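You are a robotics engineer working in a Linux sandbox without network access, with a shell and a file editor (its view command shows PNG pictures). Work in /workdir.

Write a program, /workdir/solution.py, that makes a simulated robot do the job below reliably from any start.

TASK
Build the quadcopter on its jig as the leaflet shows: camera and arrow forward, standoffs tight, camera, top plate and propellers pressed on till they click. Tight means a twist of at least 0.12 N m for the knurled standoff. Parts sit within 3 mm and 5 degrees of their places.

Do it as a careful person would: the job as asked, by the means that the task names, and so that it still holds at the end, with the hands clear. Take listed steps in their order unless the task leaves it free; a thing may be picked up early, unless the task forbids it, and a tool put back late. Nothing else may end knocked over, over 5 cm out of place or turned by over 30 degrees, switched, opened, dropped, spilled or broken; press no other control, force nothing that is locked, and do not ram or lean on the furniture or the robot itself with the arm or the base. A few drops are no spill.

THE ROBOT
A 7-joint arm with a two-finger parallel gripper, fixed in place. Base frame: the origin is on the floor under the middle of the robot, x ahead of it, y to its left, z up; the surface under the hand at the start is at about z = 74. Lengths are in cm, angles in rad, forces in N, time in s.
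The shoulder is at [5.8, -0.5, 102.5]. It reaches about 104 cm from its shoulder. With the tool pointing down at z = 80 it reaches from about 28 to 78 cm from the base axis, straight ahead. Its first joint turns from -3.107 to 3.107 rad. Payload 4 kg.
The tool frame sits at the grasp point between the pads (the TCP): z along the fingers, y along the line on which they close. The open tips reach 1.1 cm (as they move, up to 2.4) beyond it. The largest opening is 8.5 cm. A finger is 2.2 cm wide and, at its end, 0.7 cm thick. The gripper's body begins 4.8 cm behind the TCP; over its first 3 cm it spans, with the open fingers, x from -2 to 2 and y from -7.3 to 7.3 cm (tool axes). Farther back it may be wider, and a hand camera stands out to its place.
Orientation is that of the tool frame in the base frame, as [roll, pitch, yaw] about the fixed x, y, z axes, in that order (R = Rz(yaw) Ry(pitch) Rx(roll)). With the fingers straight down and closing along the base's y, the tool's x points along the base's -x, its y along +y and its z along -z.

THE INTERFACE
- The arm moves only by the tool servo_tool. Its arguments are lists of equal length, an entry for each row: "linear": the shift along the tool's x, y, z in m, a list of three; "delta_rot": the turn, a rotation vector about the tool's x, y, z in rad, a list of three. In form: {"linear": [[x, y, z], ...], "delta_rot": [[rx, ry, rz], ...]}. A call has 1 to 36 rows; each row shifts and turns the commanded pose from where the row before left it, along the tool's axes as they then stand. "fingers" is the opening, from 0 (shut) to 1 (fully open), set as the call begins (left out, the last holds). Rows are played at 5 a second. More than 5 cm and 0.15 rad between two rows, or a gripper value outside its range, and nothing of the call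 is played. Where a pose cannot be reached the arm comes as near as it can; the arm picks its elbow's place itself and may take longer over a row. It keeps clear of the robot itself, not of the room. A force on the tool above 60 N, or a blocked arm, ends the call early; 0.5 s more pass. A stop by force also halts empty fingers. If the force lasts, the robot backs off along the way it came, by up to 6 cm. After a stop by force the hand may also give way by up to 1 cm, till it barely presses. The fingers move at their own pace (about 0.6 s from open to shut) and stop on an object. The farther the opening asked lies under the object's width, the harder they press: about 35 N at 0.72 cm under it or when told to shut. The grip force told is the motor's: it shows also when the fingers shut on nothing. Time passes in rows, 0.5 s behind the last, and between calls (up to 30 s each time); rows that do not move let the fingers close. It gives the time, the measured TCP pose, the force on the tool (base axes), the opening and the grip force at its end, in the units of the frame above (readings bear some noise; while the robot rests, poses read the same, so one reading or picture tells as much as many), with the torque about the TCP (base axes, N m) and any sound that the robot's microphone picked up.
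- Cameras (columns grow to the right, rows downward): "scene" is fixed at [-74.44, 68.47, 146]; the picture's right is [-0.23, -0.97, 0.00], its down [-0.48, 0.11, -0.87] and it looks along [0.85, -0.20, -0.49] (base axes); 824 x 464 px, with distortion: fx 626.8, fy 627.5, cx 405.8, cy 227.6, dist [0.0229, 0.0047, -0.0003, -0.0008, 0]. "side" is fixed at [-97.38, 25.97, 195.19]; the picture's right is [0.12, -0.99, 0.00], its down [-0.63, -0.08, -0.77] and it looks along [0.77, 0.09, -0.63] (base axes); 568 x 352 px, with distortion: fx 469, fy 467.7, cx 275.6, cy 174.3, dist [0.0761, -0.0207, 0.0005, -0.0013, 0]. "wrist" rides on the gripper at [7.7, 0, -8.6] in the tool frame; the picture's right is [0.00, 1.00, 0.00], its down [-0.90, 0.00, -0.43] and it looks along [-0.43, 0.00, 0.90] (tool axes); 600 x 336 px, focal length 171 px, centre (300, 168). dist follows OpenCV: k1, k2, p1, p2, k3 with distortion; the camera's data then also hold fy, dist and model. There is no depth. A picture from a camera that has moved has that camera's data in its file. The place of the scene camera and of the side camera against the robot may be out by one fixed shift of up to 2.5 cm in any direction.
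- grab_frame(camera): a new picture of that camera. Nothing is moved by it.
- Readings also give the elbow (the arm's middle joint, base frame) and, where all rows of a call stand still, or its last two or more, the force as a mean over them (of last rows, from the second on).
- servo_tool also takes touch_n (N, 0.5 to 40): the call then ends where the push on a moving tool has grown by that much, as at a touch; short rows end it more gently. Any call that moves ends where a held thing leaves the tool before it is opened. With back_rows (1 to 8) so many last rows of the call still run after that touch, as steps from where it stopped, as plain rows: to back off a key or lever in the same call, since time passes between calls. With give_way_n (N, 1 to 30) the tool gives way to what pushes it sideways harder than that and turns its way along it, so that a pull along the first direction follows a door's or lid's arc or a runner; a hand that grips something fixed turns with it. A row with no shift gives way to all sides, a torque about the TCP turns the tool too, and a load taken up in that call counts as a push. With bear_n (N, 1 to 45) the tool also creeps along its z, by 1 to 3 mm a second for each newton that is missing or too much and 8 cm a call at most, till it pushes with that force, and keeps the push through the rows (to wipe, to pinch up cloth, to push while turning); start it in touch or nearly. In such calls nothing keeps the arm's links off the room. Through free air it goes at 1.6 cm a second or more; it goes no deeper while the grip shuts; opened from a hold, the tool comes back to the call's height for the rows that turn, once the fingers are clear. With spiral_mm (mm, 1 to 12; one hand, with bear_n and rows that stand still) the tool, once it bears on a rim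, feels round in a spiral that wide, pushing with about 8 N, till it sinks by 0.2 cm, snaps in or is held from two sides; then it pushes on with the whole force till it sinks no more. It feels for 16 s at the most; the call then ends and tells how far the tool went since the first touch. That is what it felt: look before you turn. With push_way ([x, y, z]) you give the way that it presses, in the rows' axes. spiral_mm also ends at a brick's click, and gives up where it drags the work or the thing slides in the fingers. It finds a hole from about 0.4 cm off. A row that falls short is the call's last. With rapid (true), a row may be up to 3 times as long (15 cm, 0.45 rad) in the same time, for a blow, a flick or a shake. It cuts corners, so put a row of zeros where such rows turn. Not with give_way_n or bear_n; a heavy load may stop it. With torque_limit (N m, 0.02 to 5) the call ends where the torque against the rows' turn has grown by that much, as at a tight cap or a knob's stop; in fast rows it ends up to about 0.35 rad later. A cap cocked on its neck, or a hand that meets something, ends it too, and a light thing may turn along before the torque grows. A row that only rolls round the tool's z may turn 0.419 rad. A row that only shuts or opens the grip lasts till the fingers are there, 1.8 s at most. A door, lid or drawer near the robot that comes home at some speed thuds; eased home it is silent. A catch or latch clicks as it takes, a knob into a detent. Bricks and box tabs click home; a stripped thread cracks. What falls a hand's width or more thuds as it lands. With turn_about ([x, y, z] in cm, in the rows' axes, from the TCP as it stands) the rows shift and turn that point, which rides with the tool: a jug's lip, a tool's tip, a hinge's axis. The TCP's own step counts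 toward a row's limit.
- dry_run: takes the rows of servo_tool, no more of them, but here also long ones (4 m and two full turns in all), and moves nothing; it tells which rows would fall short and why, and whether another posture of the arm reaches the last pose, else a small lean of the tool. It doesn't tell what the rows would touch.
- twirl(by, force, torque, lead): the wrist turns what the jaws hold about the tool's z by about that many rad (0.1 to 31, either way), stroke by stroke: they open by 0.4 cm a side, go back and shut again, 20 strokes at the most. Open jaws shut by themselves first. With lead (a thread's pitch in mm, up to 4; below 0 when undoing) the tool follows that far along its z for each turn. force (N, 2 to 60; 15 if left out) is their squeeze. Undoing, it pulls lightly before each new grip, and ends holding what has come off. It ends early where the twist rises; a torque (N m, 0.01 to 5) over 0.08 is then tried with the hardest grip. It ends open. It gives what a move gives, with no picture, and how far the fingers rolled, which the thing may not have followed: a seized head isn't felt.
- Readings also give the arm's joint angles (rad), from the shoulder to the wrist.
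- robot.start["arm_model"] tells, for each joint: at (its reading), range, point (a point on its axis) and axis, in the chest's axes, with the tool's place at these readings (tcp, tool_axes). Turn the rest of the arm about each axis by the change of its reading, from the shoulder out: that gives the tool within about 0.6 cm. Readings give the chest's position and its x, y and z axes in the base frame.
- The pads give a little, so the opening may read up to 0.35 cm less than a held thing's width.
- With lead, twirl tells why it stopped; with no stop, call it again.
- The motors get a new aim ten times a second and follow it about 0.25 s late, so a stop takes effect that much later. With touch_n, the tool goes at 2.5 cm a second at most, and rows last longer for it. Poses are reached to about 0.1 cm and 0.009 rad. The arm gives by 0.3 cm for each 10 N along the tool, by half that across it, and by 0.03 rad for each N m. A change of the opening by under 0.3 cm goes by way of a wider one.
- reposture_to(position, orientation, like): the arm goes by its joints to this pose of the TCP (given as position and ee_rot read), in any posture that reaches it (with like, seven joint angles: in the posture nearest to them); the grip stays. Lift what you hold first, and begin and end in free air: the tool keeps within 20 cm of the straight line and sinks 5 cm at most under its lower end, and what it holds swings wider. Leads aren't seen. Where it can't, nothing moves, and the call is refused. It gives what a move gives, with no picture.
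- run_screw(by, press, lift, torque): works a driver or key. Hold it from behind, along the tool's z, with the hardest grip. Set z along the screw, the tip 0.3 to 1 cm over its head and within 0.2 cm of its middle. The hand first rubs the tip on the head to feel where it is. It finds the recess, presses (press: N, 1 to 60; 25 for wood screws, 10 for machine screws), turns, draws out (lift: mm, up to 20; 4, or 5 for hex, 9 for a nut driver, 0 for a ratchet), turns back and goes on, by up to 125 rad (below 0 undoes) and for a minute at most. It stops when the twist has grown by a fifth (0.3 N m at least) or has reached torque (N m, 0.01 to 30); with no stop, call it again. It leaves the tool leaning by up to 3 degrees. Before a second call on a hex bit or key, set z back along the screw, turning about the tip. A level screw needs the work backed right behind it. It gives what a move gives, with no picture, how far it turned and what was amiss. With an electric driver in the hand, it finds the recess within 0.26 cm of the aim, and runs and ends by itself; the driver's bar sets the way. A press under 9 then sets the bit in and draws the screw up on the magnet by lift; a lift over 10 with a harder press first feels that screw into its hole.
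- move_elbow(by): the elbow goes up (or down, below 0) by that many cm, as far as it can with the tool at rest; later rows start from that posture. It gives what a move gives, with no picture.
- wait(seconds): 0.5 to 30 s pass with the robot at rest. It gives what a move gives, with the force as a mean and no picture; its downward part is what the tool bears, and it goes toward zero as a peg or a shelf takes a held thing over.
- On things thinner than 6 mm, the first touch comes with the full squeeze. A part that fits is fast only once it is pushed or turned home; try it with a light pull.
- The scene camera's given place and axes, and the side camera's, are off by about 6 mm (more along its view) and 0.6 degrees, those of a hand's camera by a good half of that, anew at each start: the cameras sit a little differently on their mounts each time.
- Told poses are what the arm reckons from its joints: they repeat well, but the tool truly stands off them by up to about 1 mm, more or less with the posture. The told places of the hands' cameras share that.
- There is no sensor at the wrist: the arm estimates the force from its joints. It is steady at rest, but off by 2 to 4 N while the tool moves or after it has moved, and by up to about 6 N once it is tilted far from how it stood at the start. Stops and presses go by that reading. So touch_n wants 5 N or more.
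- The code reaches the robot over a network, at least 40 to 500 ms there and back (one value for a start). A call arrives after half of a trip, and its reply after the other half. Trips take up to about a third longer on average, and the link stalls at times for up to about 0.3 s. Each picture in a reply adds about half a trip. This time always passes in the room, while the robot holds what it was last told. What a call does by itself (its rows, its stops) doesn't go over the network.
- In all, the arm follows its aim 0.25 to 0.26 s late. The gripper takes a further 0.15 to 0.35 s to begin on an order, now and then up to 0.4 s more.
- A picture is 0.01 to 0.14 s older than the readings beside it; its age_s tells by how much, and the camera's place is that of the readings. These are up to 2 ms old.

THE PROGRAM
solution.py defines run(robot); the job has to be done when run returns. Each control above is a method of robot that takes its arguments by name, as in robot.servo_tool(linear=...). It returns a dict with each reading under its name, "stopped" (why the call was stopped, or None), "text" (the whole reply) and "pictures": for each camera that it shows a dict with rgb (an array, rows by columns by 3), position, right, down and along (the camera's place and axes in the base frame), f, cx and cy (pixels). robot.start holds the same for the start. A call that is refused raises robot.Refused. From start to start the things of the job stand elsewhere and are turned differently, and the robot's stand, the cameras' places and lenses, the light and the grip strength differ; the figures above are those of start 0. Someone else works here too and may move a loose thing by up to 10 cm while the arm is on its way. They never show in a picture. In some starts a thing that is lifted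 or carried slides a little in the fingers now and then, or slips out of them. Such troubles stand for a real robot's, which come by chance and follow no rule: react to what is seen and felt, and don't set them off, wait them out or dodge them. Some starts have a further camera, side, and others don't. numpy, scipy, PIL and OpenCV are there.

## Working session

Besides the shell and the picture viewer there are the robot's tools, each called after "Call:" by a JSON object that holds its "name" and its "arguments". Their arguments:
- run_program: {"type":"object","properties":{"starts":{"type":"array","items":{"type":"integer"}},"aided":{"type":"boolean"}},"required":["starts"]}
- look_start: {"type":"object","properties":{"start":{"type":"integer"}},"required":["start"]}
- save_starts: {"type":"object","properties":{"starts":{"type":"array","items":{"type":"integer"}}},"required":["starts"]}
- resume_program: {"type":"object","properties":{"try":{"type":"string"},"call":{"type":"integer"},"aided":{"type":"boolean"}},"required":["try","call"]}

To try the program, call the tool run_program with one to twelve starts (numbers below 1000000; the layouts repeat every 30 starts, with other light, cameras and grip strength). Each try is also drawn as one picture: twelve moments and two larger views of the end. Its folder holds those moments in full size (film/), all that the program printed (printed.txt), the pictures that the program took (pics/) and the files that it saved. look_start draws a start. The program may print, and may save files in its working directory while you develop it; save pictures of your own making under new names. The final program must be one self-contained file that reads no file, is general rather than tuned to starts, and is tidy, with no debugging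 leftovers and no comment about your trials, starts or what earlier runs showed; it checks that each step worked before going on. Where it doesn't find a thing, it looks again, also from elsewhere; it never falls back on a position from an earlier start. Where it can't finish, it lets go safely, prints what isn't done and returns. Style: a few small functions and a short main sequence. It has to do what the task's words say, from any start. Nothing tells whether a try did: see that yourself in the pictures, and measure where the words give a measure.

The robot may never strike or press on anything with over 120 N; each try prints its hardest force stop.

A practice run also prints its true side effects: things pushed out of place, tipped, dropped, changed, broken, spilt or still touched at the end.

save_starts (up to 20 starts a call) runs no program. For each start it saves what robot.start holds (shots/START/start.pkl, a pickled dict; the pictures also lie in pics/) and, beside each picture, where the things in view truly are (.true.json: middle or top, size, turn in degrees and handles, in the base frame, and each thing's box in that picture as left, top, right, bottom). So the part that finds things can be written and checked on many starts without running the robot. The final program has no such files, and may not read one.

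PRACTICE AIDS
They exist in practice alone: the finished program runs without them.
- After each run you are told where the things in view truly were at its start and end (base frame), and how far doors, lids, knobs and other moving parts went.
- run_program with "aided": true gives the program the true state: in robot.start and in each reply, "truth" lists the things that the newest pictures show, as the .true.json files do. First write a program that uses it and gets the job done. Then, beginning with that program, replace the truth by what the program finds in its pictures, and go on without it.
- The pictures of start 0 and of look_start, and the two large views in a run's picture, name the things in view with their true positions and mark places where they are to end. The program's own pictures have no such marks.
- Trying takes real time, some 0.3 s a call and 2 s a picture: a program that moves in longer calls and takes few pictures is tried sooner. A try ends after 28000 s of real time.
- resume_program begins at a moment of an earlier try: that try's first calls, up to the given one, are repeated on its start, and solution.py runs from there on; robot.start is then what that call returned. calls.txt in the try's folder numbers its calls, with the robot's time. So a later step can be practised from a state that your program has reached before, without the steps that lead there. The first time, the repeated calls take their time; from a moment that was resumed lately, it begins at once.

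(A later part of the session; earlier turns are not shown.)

View /tmp/m1.png

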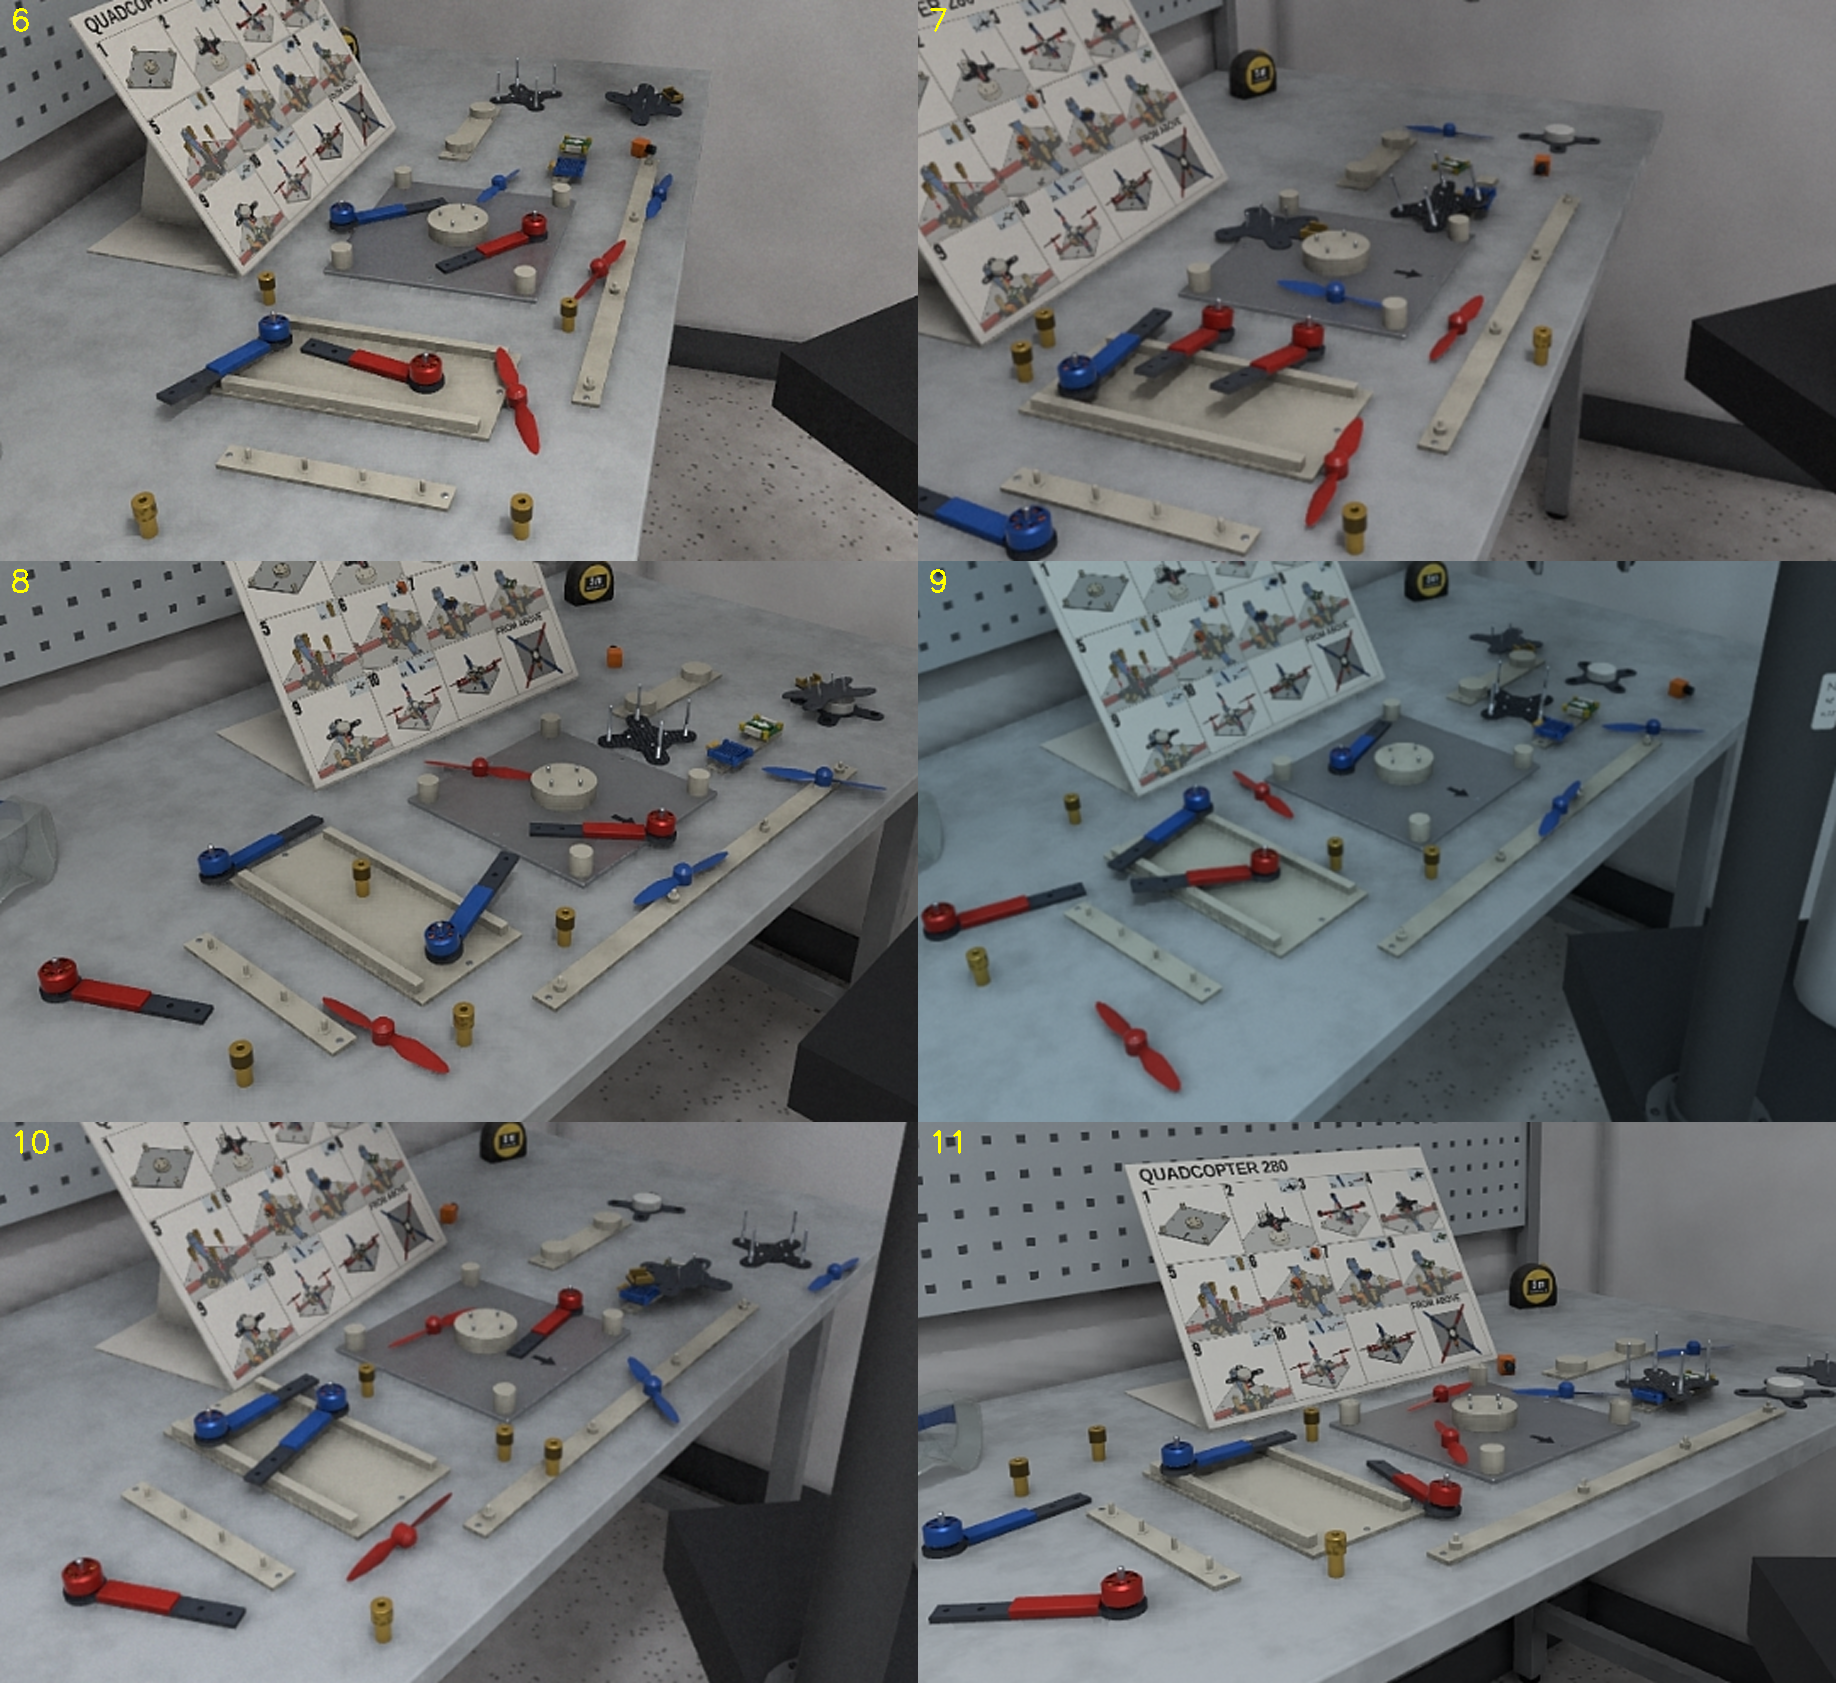

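View /tmp/m2.png

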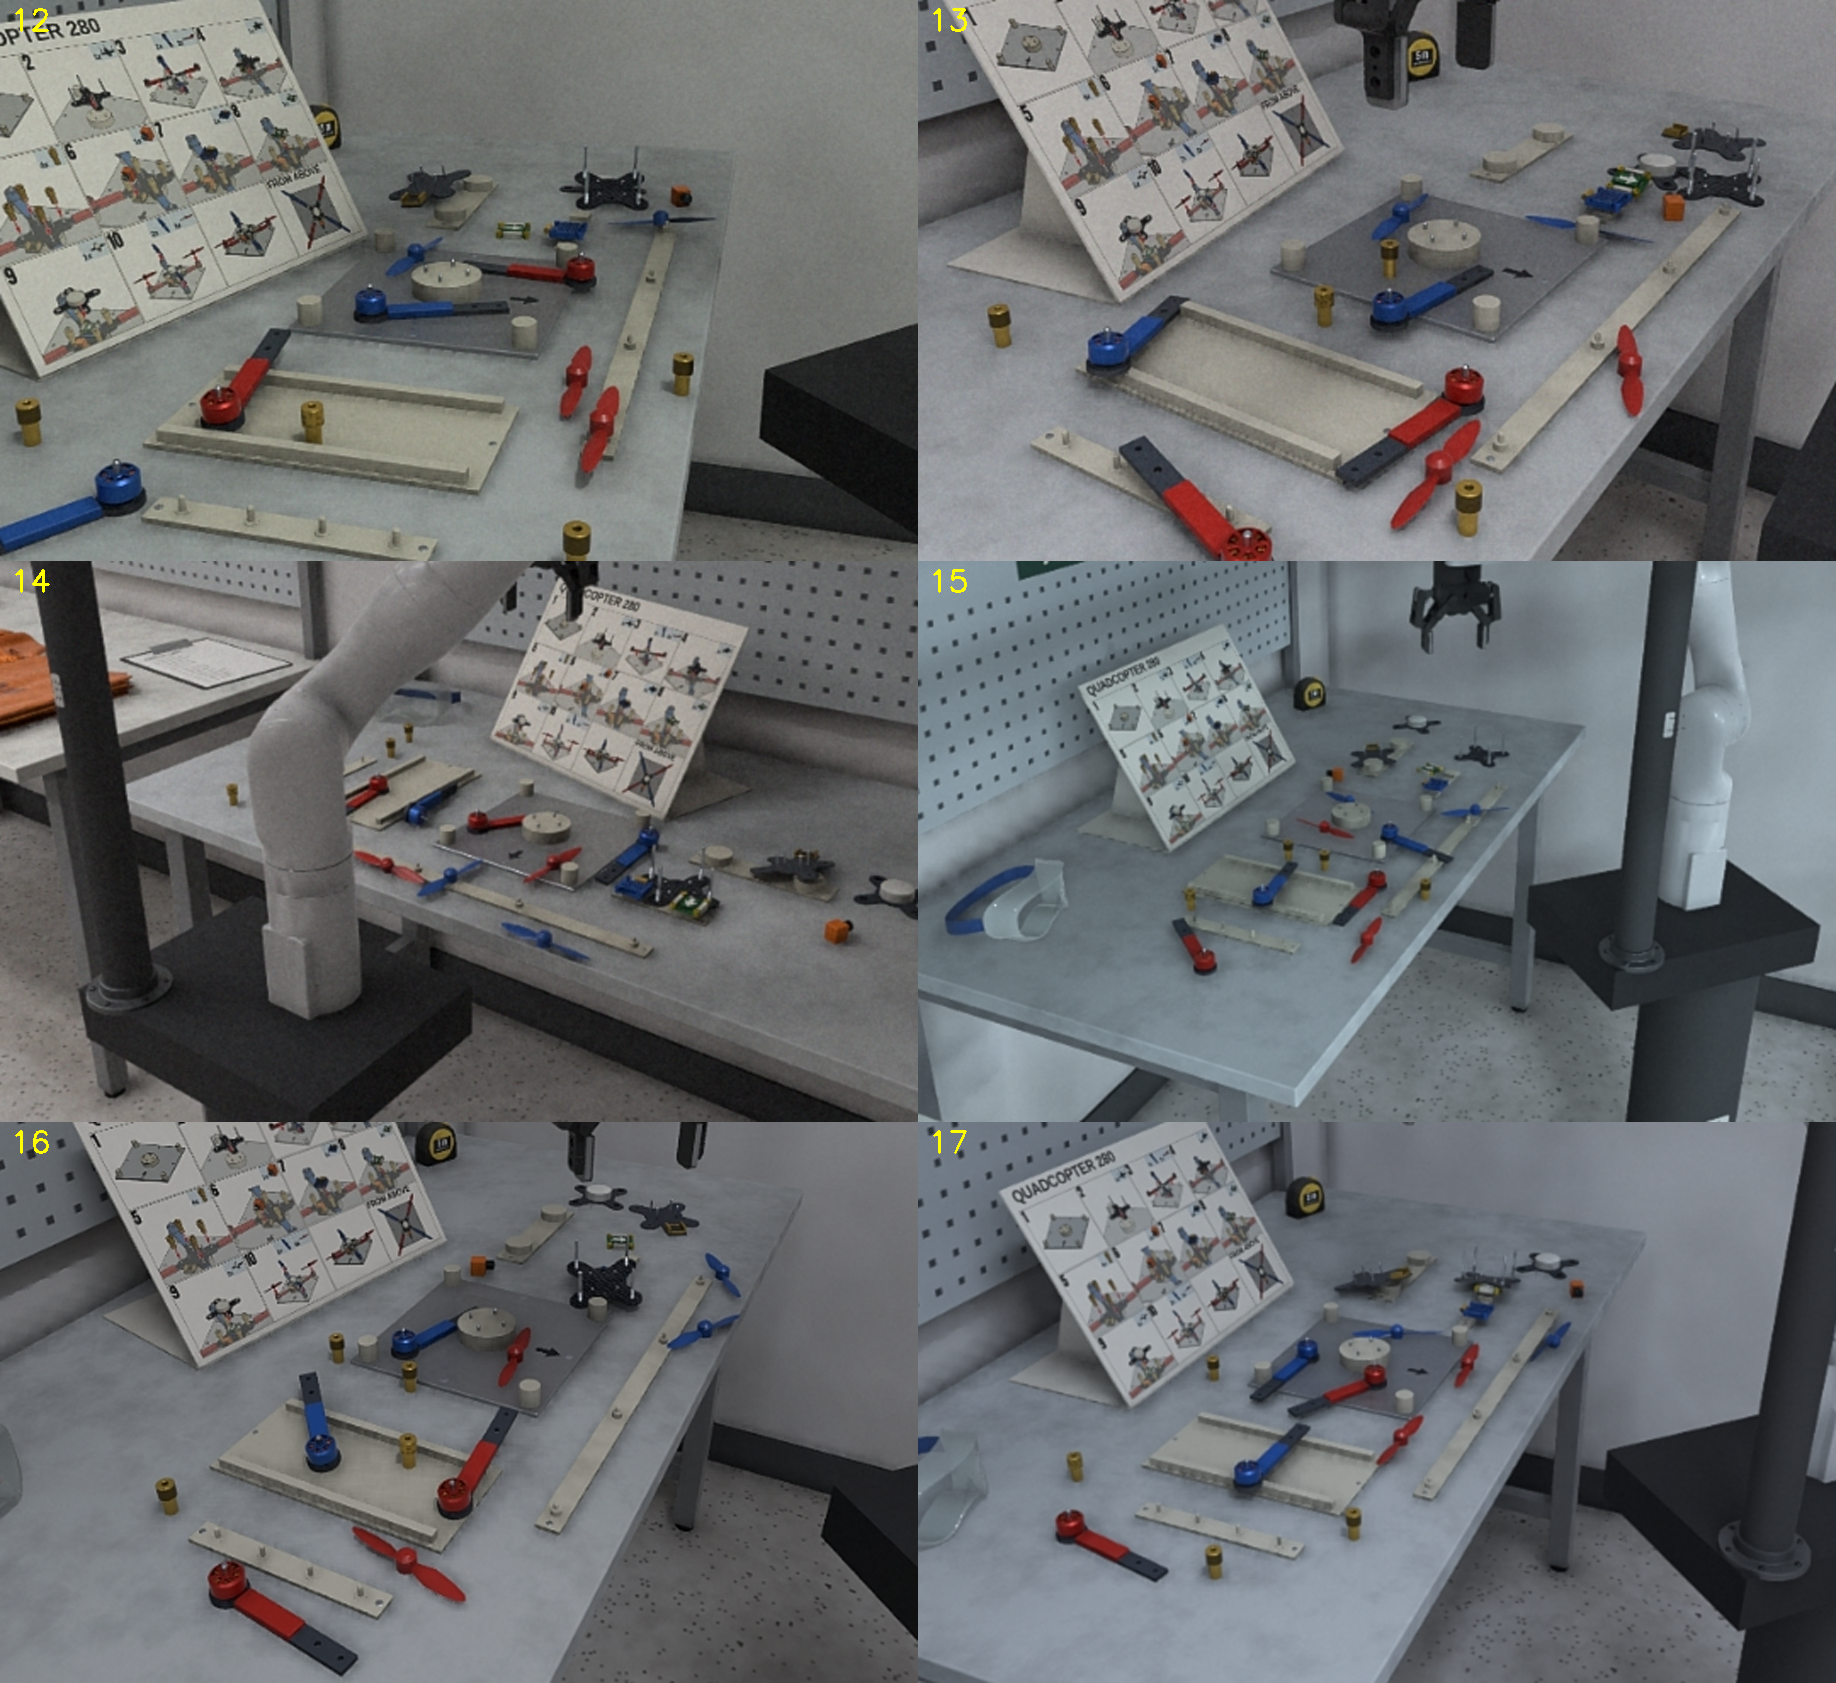

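View /tmp/m3.png

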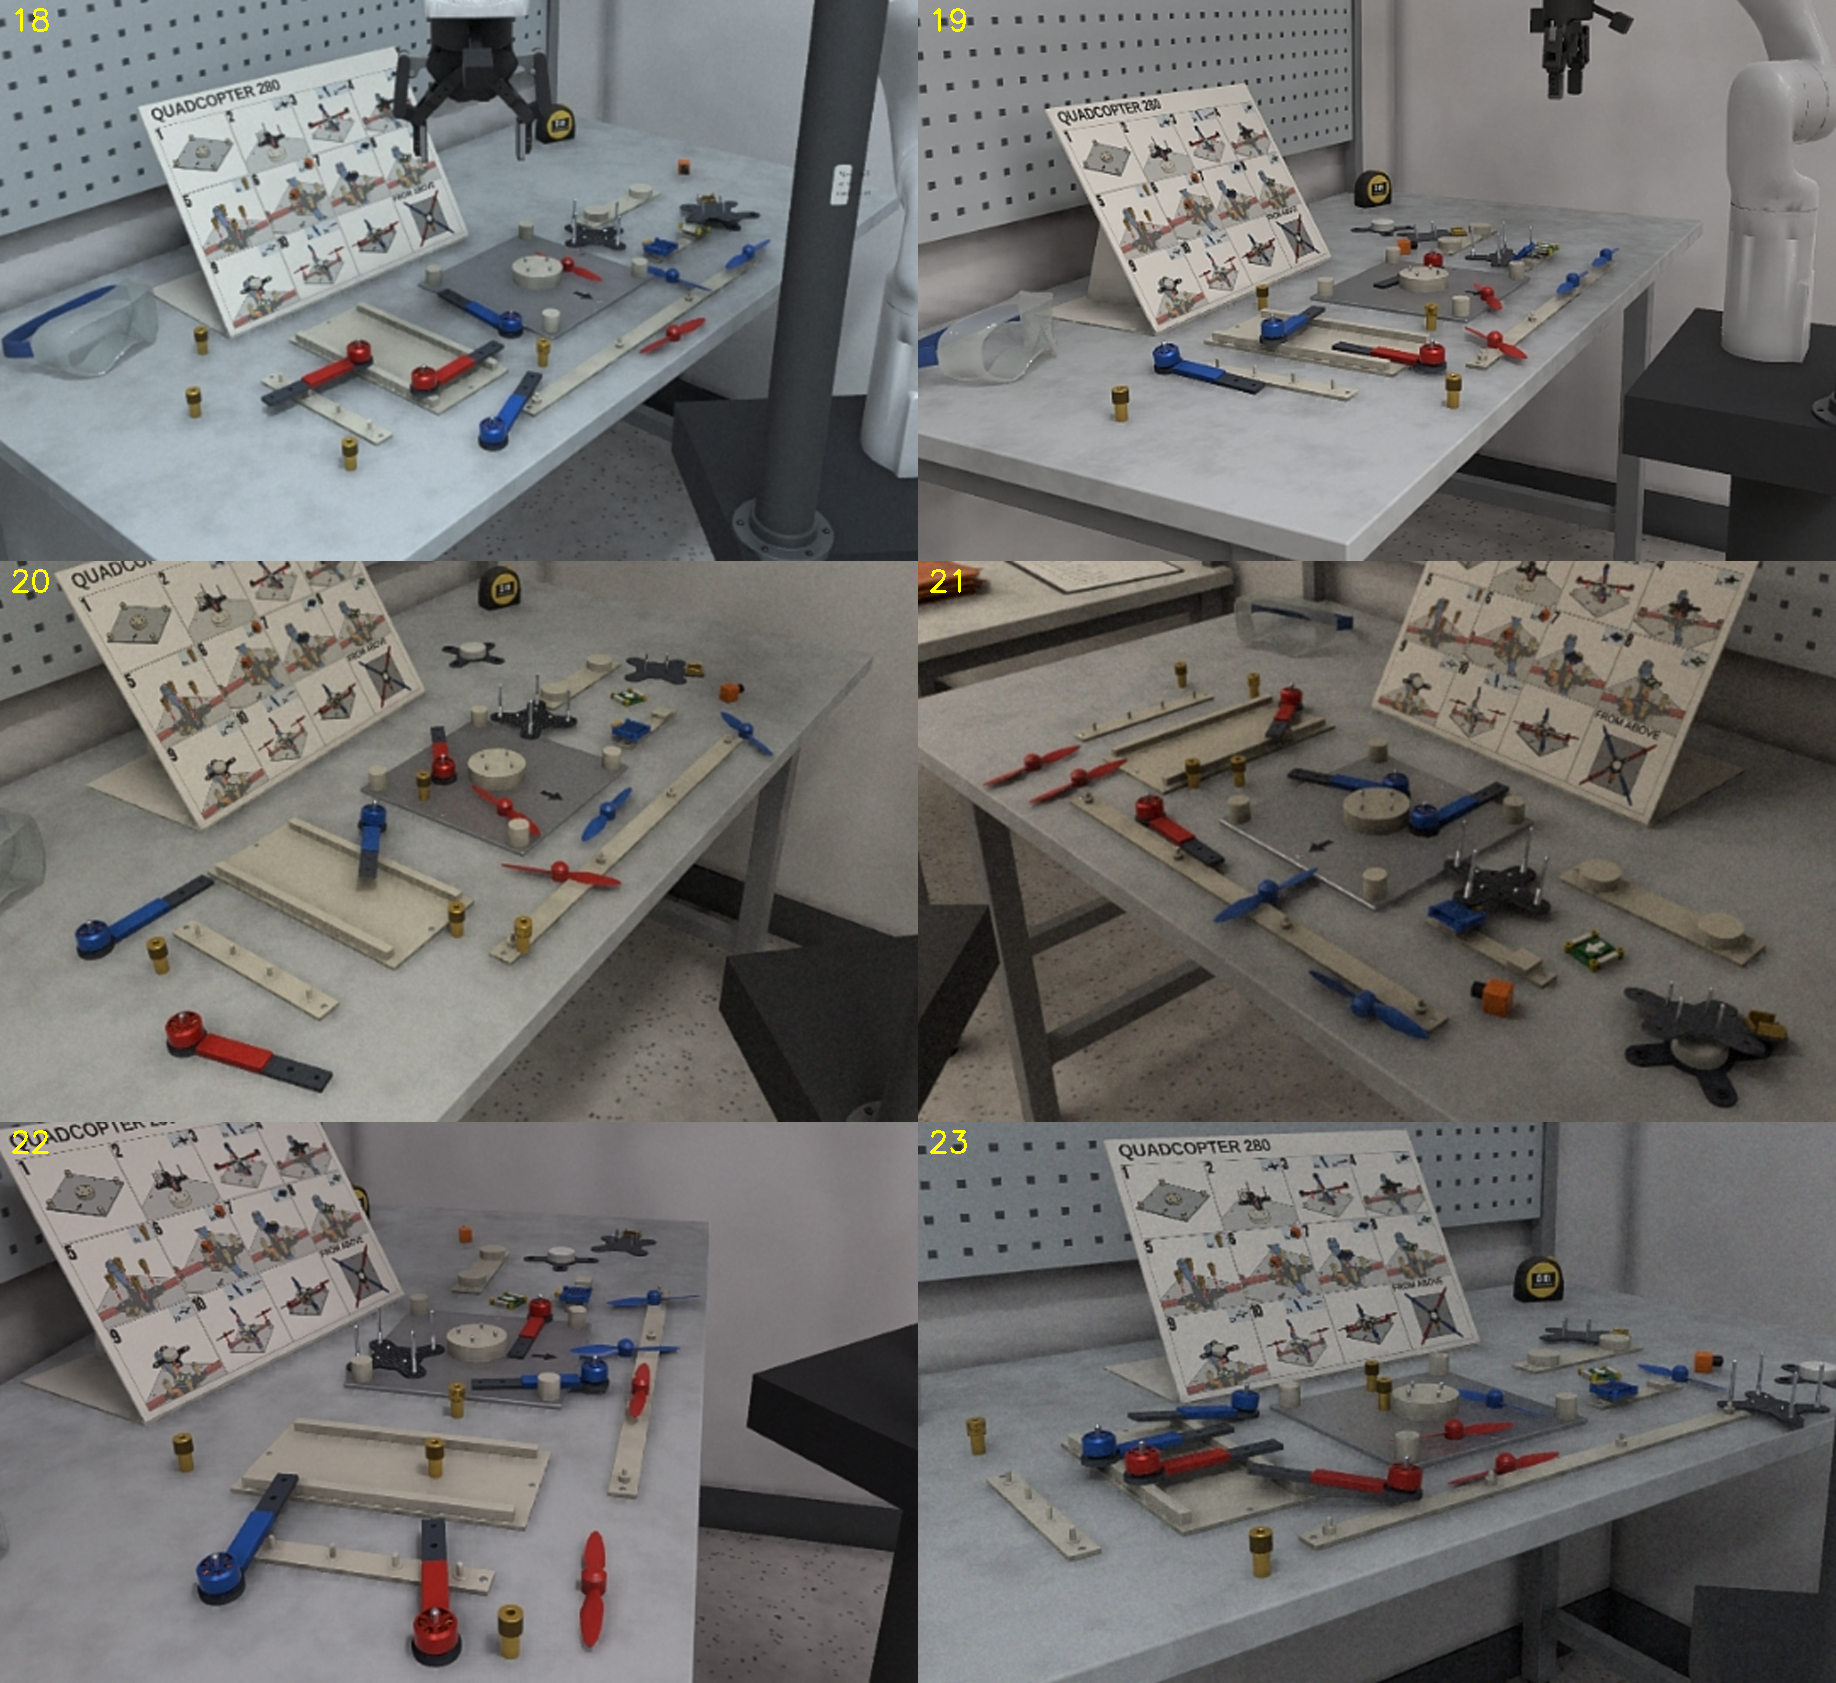

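View /tmp/m4.png

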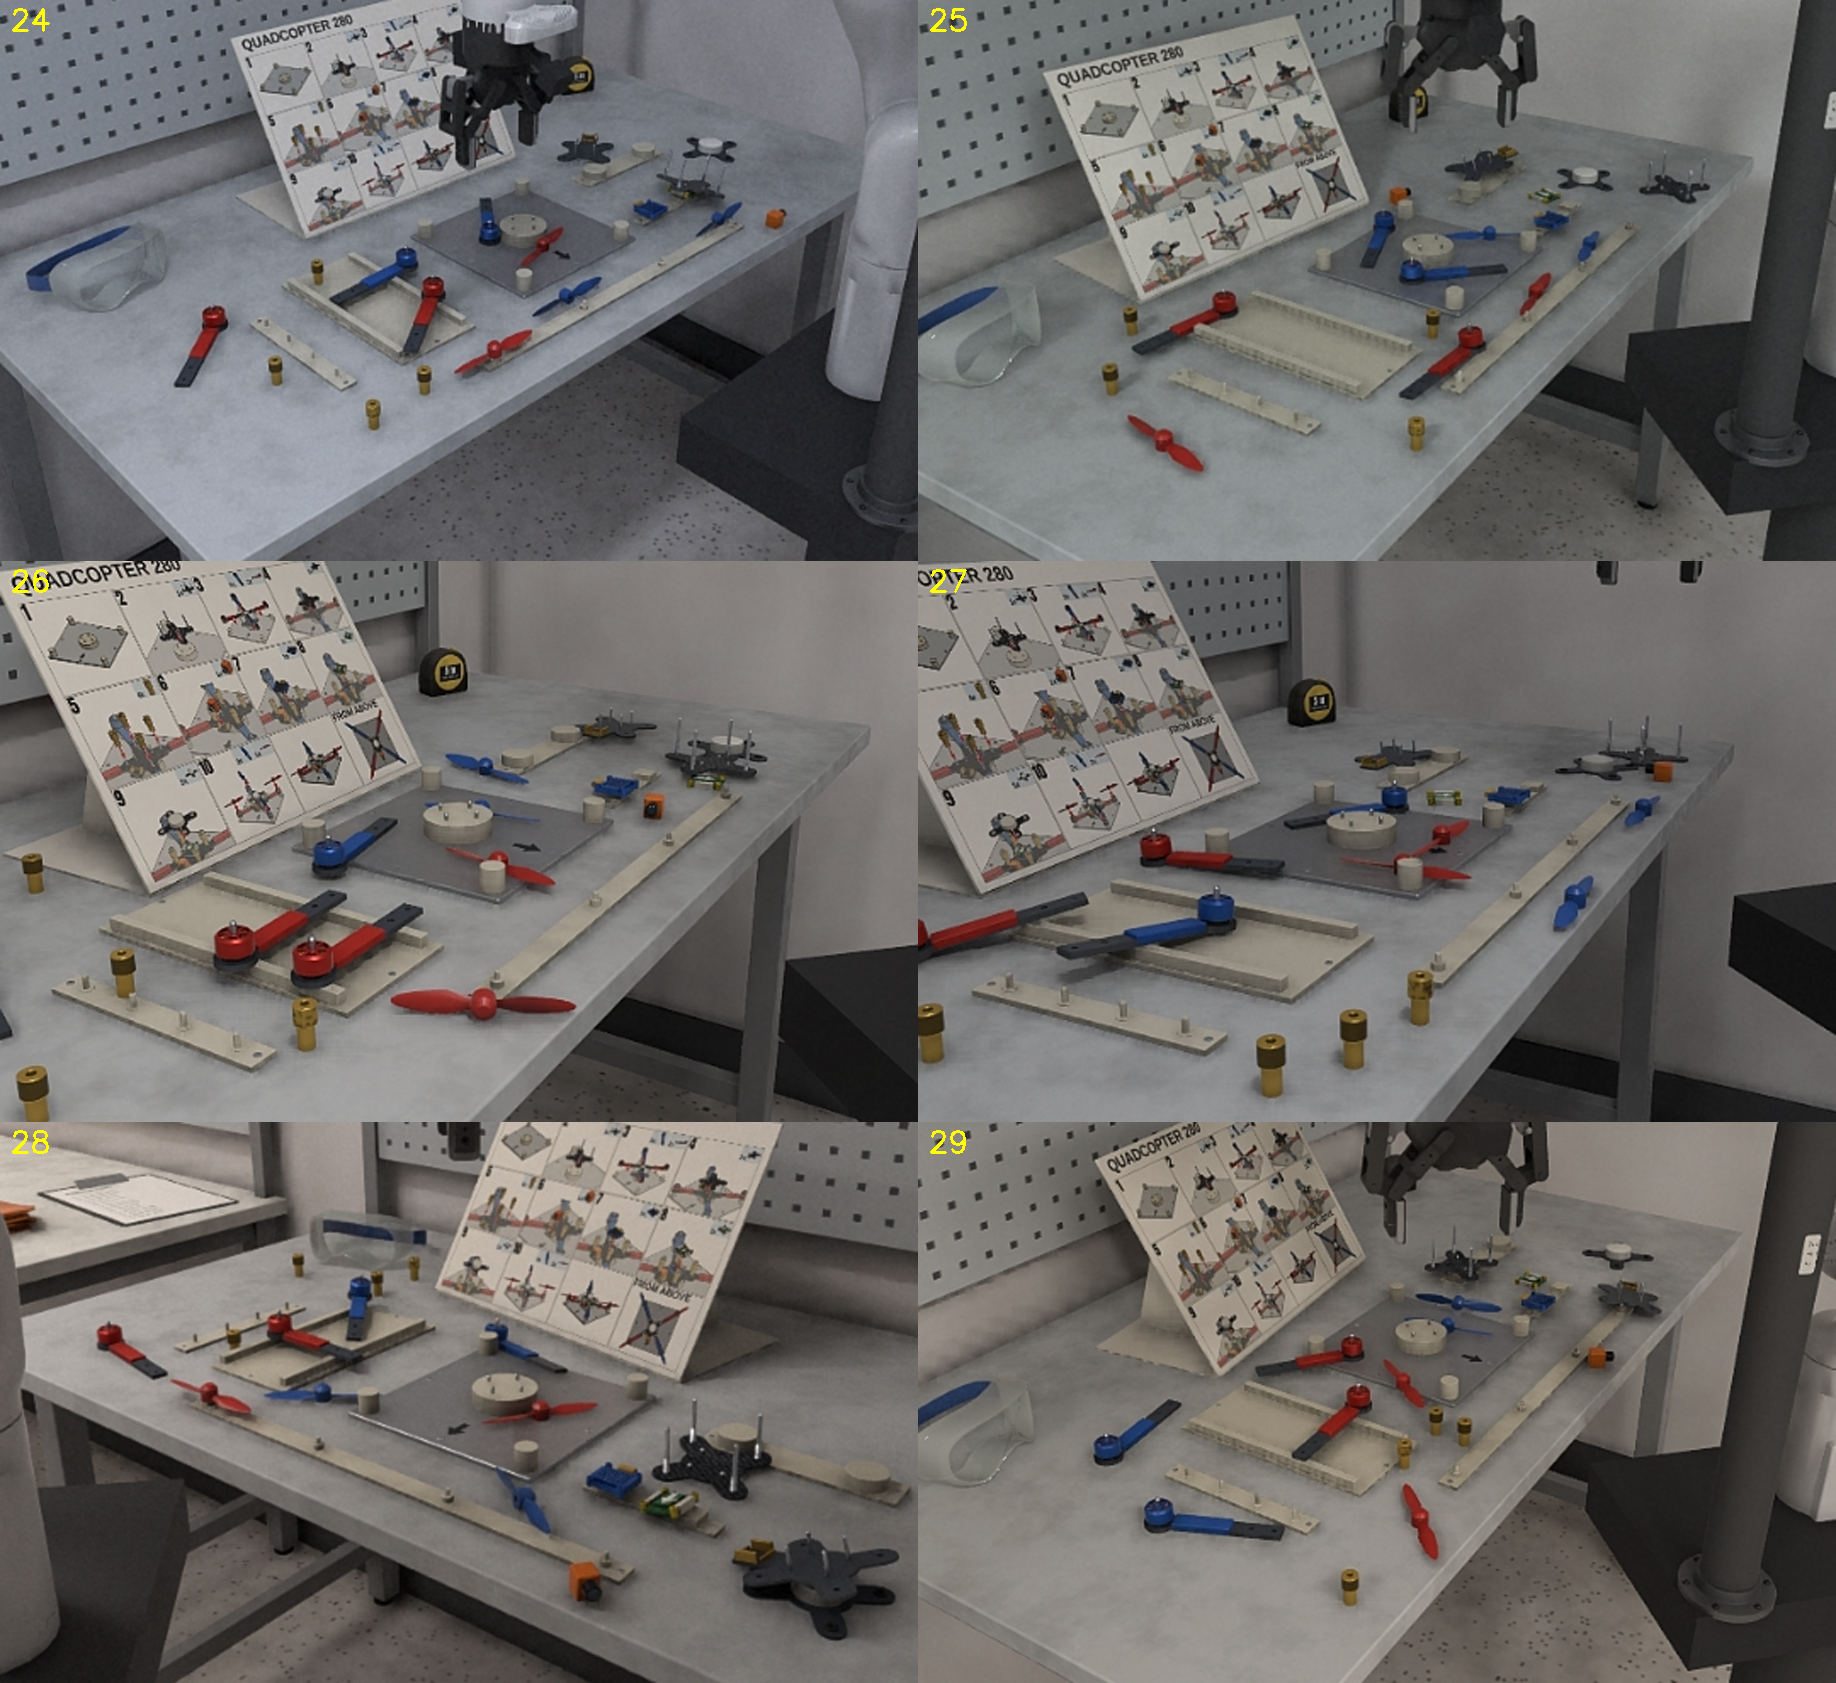

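```bash
mkdir -p /workdir/dev && cd /workdir && cat > dev/u.py <<'E'
import pickle, json, numpy as np, cv2
def load(s): return pickle.load(open(f'/workdir/shots/{s}/start.pkl','rb'))
def truth(s):
    T={}
    for c in ('scene','side','wrist'):
        try: d=json.load(open(f'/workdir/shots/{s}/pics/000_{c}.true.json'))
        except Exception as e: continue
        for t in d['things']: T[(t['name'],tuple(t['centre']))]=t
    return list(T.values())
def ray(p,u,v):
    K=np.array([[p['f'],0,p['cx']],[0,p.get('fy',p['f']),p['cy']],[0,0,1.]])
    x,y=cv2.undistortPoints(np.array([[[u,v]]],float),K,np.array(p.get('dist',[0]*5),float))[0,0]
    return x*np.array(p['right'])+y*np.array(p['down'])+np.array(p['along'])
def hit(p,u,v,z):
    r=ray(p,u,v);o=np.array(p['position']);return o+r*(z-o[2])/r[2]
E
python3 - <<'E'
import sys; sys.path.insert(0,'/workdir/dev')
from u import *
d=load(0);p=d['pictures']['scene']
for n,(u,v,z) in dict(hub=(798,464,77),lf_bl=(582,502,74),lf_br=(765,360,74),arrow=(857,495,74.6),p1=(828,527,77),p2=(916,450,77),p3=(771,408,77),p4=(675,478,77)).items(): print(n,hit(p,u/2,v/2,z))
for s in range(30):
    d=load(s); w=d['pictures']['wrist']
    from scipy.spatial.transform import Rotation as Ro
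    R=Ro.from_euler('xyz',d['ee_rot']).as_matrix()
    print(s,d['position'],d['ee_rot'],list(d['pictures']),w['rgb'].shape,w['f'],w['cx'],w['cy'],w.get('dist'),np.round(R.T@(w['position']-d['position']),2),np.round(R.T@w['along'],3),d['joint angles'])
E
```

```text
hub [43.73693911 42.35655997 77.        ]
lf_bl [46.06225623 66.18893041 74.        ]
lf_br [77.67471748 39.35472945 74.        ]
arrow [39.64232927 36.6242907  74.6       ]
p1 [30.38007691 42.21110333 77.        ]
p2 [43.81104161 28.63278264 77.        ]
p3 [57.76823761 42.54764673 77.        ]
p4 [43.7885445  56.07412008 77.        ]
0 [54.08, 5.73, 101.59] [-3.142, 0.0, -3.141] ['scene', 'wrist', 'side'] (336, 600, 3) 170.9 300.0 168.0 None [ 7.79 -0.05 -8.63] [-0.431 -0.001  0.903] [-0.412, 0.609, -0.942, 1.363, 0.489, 1.41, 2.621]
1 [42.15, 18.41, 108.83] [3.142, 0.0, -3.141] ['scene', 'wrist', 'side'] (336, 600, 3) 170.9 300.0 168.0 None [ 7.76 -0.01 -8.62] [-0.43  -0.001  0.903] [0.061, 0.269, -0.546, 1.45, 0.14, 1.461, 2.534]
2 [2.64, 37.53, 108.83] [3.141, 0.0, 3.141] ['scene', 'wrist', 'side'] (336, 600, 3) 170.9 300.0 168.0 None [ 7.74 -0.11 -8.64] [-0.43  -0.002  0.903] [1.648, 0.157, -0.01, 1.55, 0.002, 1.435, 1.482]
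3 [28.76, 35.83, 101.34] [-3.141, 0.0, -3.141] ['scene', 'wrist', 'side'] (336, 600, 3) 170.9 300.0 168.0 None [ 7.54  0.03 -8.64] [-0.431 -0.     0.902] [0.977, 0.309, -0.033, 1.595, 0.01, 1.237, 2.129]
4 [47.73, 14.55, 107.14] [3.14, 0.002, 3.14] ['scene', 'wrist', 'side'] (336, 600, 3) 170.9 300.0 168.0 None [ 7.6  -0.1  -8.65] [-0.429  0.001  0.903] [-0.204, 0.429, -0.838, 1.375, 0.316, 1.473, 2.522]
5 [24.67, 38.79, 102.41] [-3.142, 0.0, -3.14] ['scene', 'wrist', 'side'] (336, 600, 3) 170.9 300.0 168.0 None [ 7.72 -0.08 -8.63] [-0.43  -0.001  0.903] [1.107, 0.314, -0.017, 1.552, 0.005, 1.276, 2.019]
6 [54.31, -3.16, 100.04] [3.141, 0.003, -3.141] ['scene', 'wrist', 'side'] (336, 600, 3) 170.9 300.0 168.0 None [ 7.68  0.13 -8.63] [-0.43  -0.001  0.903] [0.408, 0.518, 0.773, 1.443, -0.365, 1.323, -2.754]
7 [28.62, 34.7, 103.68] [3.14, -0.002, 3.14] ['scene', 'wrist', 'side'] (336, 600, 3) 170.9 300.0 168.0 None [ 7.61 -0.08 -8.63] [-0.432 -0.     0.902] [0.948, 0.269, -0.054, 1.573, 0.014, 1.299, 2.136]
8 [43.5, 14.91, 105.6] [3.142, 0.0, -3.141] ['scene', 'wrist', 'side'] (336, 600, 3) 170.9 300.0 168.0 None [ 7.65 -0.1  -8.62] [-0.431  0.002  0.903] [-0.356, 0.412, -1.072, 1.534, 0.363, 1.414, 2.402]
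9 [44.68, 15.19, 99.82] [-3.141, 0.0, -3.141] ['scene', 'wrist', 'side'] (336, 600, 3) 170.9 300.0 168.0 None [ 7.59  0.03 -8.61] [-0.43   0.     0.903] [-0.178, 0.405, -0.78, 1.639, 0.3, 1.222, 2.475]
10 [45.18, 33.71, 103.38] [3.14, 0.002, -3.141] ['scene', 'wrist', 'side'] (336, 600, 3) 170.9 300.0 168.0 None [ 7.63 -0.05 -8.63] [-0.43  -0.001  0.903] [0.637, 0.517, -0.126, 1.211, 0.063, 1.415, 2.386]
11 [45.81, 10.2, 106.06] [-3.142, 0.0, 3.141] ['scene', 'wrist', 'side'] (336, 600, 3) 170.9 300.0 168.0 None [ 7.6  -0.07 -8.63] [-0.431  0.     0.903] [-0.454, 0.419, -1.045, 1.501, 0.363, 1.431, 2.536]
12 [30.67, 34.21, 108.59] [-3.141, 0.0, 3.142] ['scene', 'wrist', 'side'] (336, 600, 3) 170.9 300.0 168.0 None [ 7.75  0.06 -8.56] [-0.429  0.     0.903] [0.922, 0.265, -0.03, 1.421, 0.007, 1.457, 2.19]
13 [35.6, 29.11, 101.44] [3.142, 0.0, 3.141] ['scene', 'wrist', 'side'] (336, 600, 3) 170.9 300.0 168.0 None [ 7.64  0.07 -8.64] [-0.431  0.002  0.902] [0.716, 0.288, -0.077, 1.621, 0.023, 1.232, 2.344]
14 [45.96, -2.24, 108.76] [3.141, 0.002, 3.14] ['scene', 'wrist', 'side'] (336, 600, 3) 170.9 300.0 168.0 None [ 7.81 -0.03 -8.66] [-0.43  -0.002  0.903] [2.169, -0.747, 1.372, 1.513, 0.745, 1.747, 2.433]
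15 [38.33, 25.36, 107.35] [-3.142, 0.0, -3.142] ['scene', 'wrist', 'side'] (336, 600, 3) 170.9 300.0 168.0 None [ 7.65  0.11 -8.65] [-0.43   0.     0.903] [0.424, 0.26, -0.316, 1.482, 0.08, 1.414, 2.4]
16 [27.38, 38.91, 103.64] [3.138, 0.0, 3.14] ['scene', 'wrist', 'side'] (336, 600, 3) 170.9 300.0 168.0 None [ 7.71 -0.09 -8.6 ] [-0.431 -0.002  0.903] [1.058, 0.335, -0.01, 1.482, 0.003, 1.323, 2.072]
17 [44.45, 30.53, 108.2] [3.141, 0.0, -3.141] ['scene', 'wrist', 'side'] (336, 600, 3) 170.9 300.0 168.0 None [ 7.6   0.06 -8.63] [-0.431 -0.001  0.902] [0.613, 0.438, -0.094, 1.183, 0.04, 1.522, 2.442]
18 [13.96, 43.82, 105.07] [3.142, 0.0, 3.141] ['scene', 'wrist', 'side'] (336, 600, 3) 170.9 300.0 168.0 None [ 7.76 -0.12 -8.62] [-0.432  0.001  0.902] [1.333, 0.335, -0.08, 1.436, 0.028, 1.372, 1.728]
19 [40.87, -31.11, 100.09] [3.141, 0.0, -3.14] ['scene', 'wrist', 'side'] (336, 600, 3) 170.9 300.0 168.0 None [ 7.56  0.02 -8.63] [-0.429 -0.     0.903] [-0.637, 0.414, 0.141, 1.482, -0.059, 1.25, -2.354]
20 [42.89, 4.38, 106.25] [3.138, 0.0, 3.142] ['scene', 'wrist', 'side'] (336, 600, 3) 170.9 300.0 168.0 None [ 7.59 -0.11 -8.64] [-0.432 -0.001  0.902] [-0.815, 0.435, -1.353, 1.609, 0.424, 1.443, 2.567]
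21 [19.4, 41.68, 104.52] [-3.141, 0.0, 3.141] ['scene', 'wrist', 'side'] (336, 600, 3) 170.9 300.0 168.0 None [ 7.64  0.07 -8.63] [-0.43   0.001  0.903] [1.243, 0.318, -0.019, 1.477, 0.005, 1.347, 1.88]
22 [25.91, 36.98, 104.55] [-3.14, 0.0, -3.141] ['scene', 'wrist', 'side'] (336, 600, 3) 170.9 300.0 168.0 None [ 7.64  0.13 -8.65] [-0.43   0.     0.903] [1.061, 0.278, -0.017, 1.531, 0.005, 1.335, 2.063]
23 [7.54, 44.87, 106.66] [-3.141, 0.0, 3.141] ['scene', 'wrist', 'side'] (336, 600, 3) 170.9 300.0 168.0 None [ 7.71  0.11 -8.62] [-0.429 -0.002  0.903] [1.555, 0.333, 0.031, 1.384, -0.01, 1.424, 1.618]
24 [39.44, 27.27, 100.95] [-3.142, 0.0, 3.141] ['scene', 'wrist', 'side'] (336, 600, 3) 170.9 300.0 168.0 None [ 7.58 -0.12 -8.65] [-0.429  0.     0.903] [0.494, 0.342, -0.258, 1.576, 0.091, 1.236, 2.374]
25 [9.35, 45.01, 104.47] [-3.141, 0.0, -3.142] ['scene', 'wrist', 'side'] (336, 600, 3) 170.9 300.0 168.0 None [ 7.65 -0.13 -8.63] [-0.429  0.001  0.903] [1.492, 0.349, 0.0, 1.433, 0.0, 1.36, 1.648]
26 [43.02, 16.3, 104.54] [3.142, 0.0, -3.141] ['scene', 'wrist', 'side'] (336, 600, 3) 170.9 300.0 168.0 None [ 7.79 -0.04 -8.61] [-0.431  0.001  0.902] [-0.049, 0.298, -0.616, 1.567, 0.175, 1.332, 2.553]
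27 [39.4, 17.23, 99.76] [-3.142, 0.0, -3.142] ['scene', 'wrist', 'side'] (336, 600, 3) 170.9 300.0 168.0 None [ 7.6   0.01 -8.62] [-0.432 -0.001  0.902] [-0.084, 0.288, -0.712, 1.763, 0.202, 1.166, 2.454]
28 [40.41, 10.75, 107.02] [3.142, 0.002, -3.141] ['scene', 'wrist', 'side'] (336, 600, 3) 170.9 300.0 168.0 None [ 7.78  0.05 -8.63] [-0.429  0.002  0.903] [-0.552, 0.264, -1.082, 1.623, 0.236, 1.395, 2.585]
29 [3.12, 42.15, 109.21] [3.142, -0.005, 3.14] ['scene', 'wrist', 'side'] (336, 600, 3) 170.9 300.0 168.0 None [ 7.73  0.07 -8.62] [-0.431  0.     0.902] [1.625, 0.262, -0.01, 1.403, -0.002, 1.477, 1.506]
```

```bash
cd /workdir && cat > dev/x_base.py <<'E'
import numpy as np, cv2, json, pickle, time
from scipy.spatial.transform import Rotation as Ro
class Arm:
    def __init__(s, robot):
        s.r=robot; s.last=robot.start
        s.p=np.array(s.last['position'],float); s.R=Ro.from_euler('xyz',s.last['ee_rot']).as_matrix(); s.n=0
    def upd(s,o):
        s.last=o; s.p=np.array(o['position'],float); s.R=Ro.from_euler('xyz',o['ee_rot']).as_matrix(); return o
    def go(s,p,R=None,step=4.5,rstep=0.14,**k):
        R=s.R if R is None else R; p=np.array(p,float)
        rv=Ro.from_matrix(s.R.T@R).as_rotvec()
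        n=max(1,int(np.ceil(max(np.linalg.norm(p-s.p)/step,np.linalg.norm(rv)/rstep))))
        L=[];Rc=s.R
        for i in range(n):
            L.append(list(Rc.T@(p-s.p)/n/100)); Rc=Rc@Ro.from_rotvec(rv/n).as_matrix()
        return s.upd(s.r.servo_tool(linear=L,delta_rot=[list(rv/n)]*n,**k))
    def pic(s,name,cam='wrist'):
        o=s.r.grab_frame(camera=cam); s.upd(o) if 'position' in o else None
        pickle.dump(o,open(f'{name}.pkl','wb')); return o
def down(yaw,lean=0.):
    # camera looks toward heading yaw; lean>0 lifts the view toward the horizon
    return Ro.from_euler('z',yaw).as_matrix()@Ro.from_euler('y',-lean).as_matrix()@np.diag([-1.,1,-1])
def cam_pose(target,yaw,elev,dist):
    R=down(yaw,np.radians(90-elev)-np.arctan2(.43,.903))
    return np.array(target)-R@np.array([-.43,0,.903])*dist-R@np.array([7.7,0,-8.6]),R
E
cat dev/x_base.py > solution.py; cat >> solution.py <<'E'
def run(robot):
    a=Arm(robot); print(robot.start.keys())
    yaw=np.radians(47); f=np.array([np.cos(yaw),np.sin(yaw),0]); l=np.array([-f[1],f[0],0])
    base=np.array([61.8,52.8,74])
    t0=time.time()
    o=a.go([45,30,105],down(yaw)); print(o.keys(),o['text'],time.time()-t0)
    o=a.pic('v0'); print(o.keys(),o['text'],time.time()-t0)
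    o=a.go(*cam_pose([44,42,76],yaw,80,22)); print(o['text']); a.pic('v1')
    for i,(s,h,d) in enumerate([(0,12,26),(8,14,19),(-8,14,19),(-8,6,19),(8,6,19)]):
        tg=base+l*s+f*h*0.6+np.array([0,0,h])
        o=a.go(*cam_pose(tg,yaw,40,d)); print(o['text']); a.pic(f'l{i}')
E
```

```text
(no output)
```

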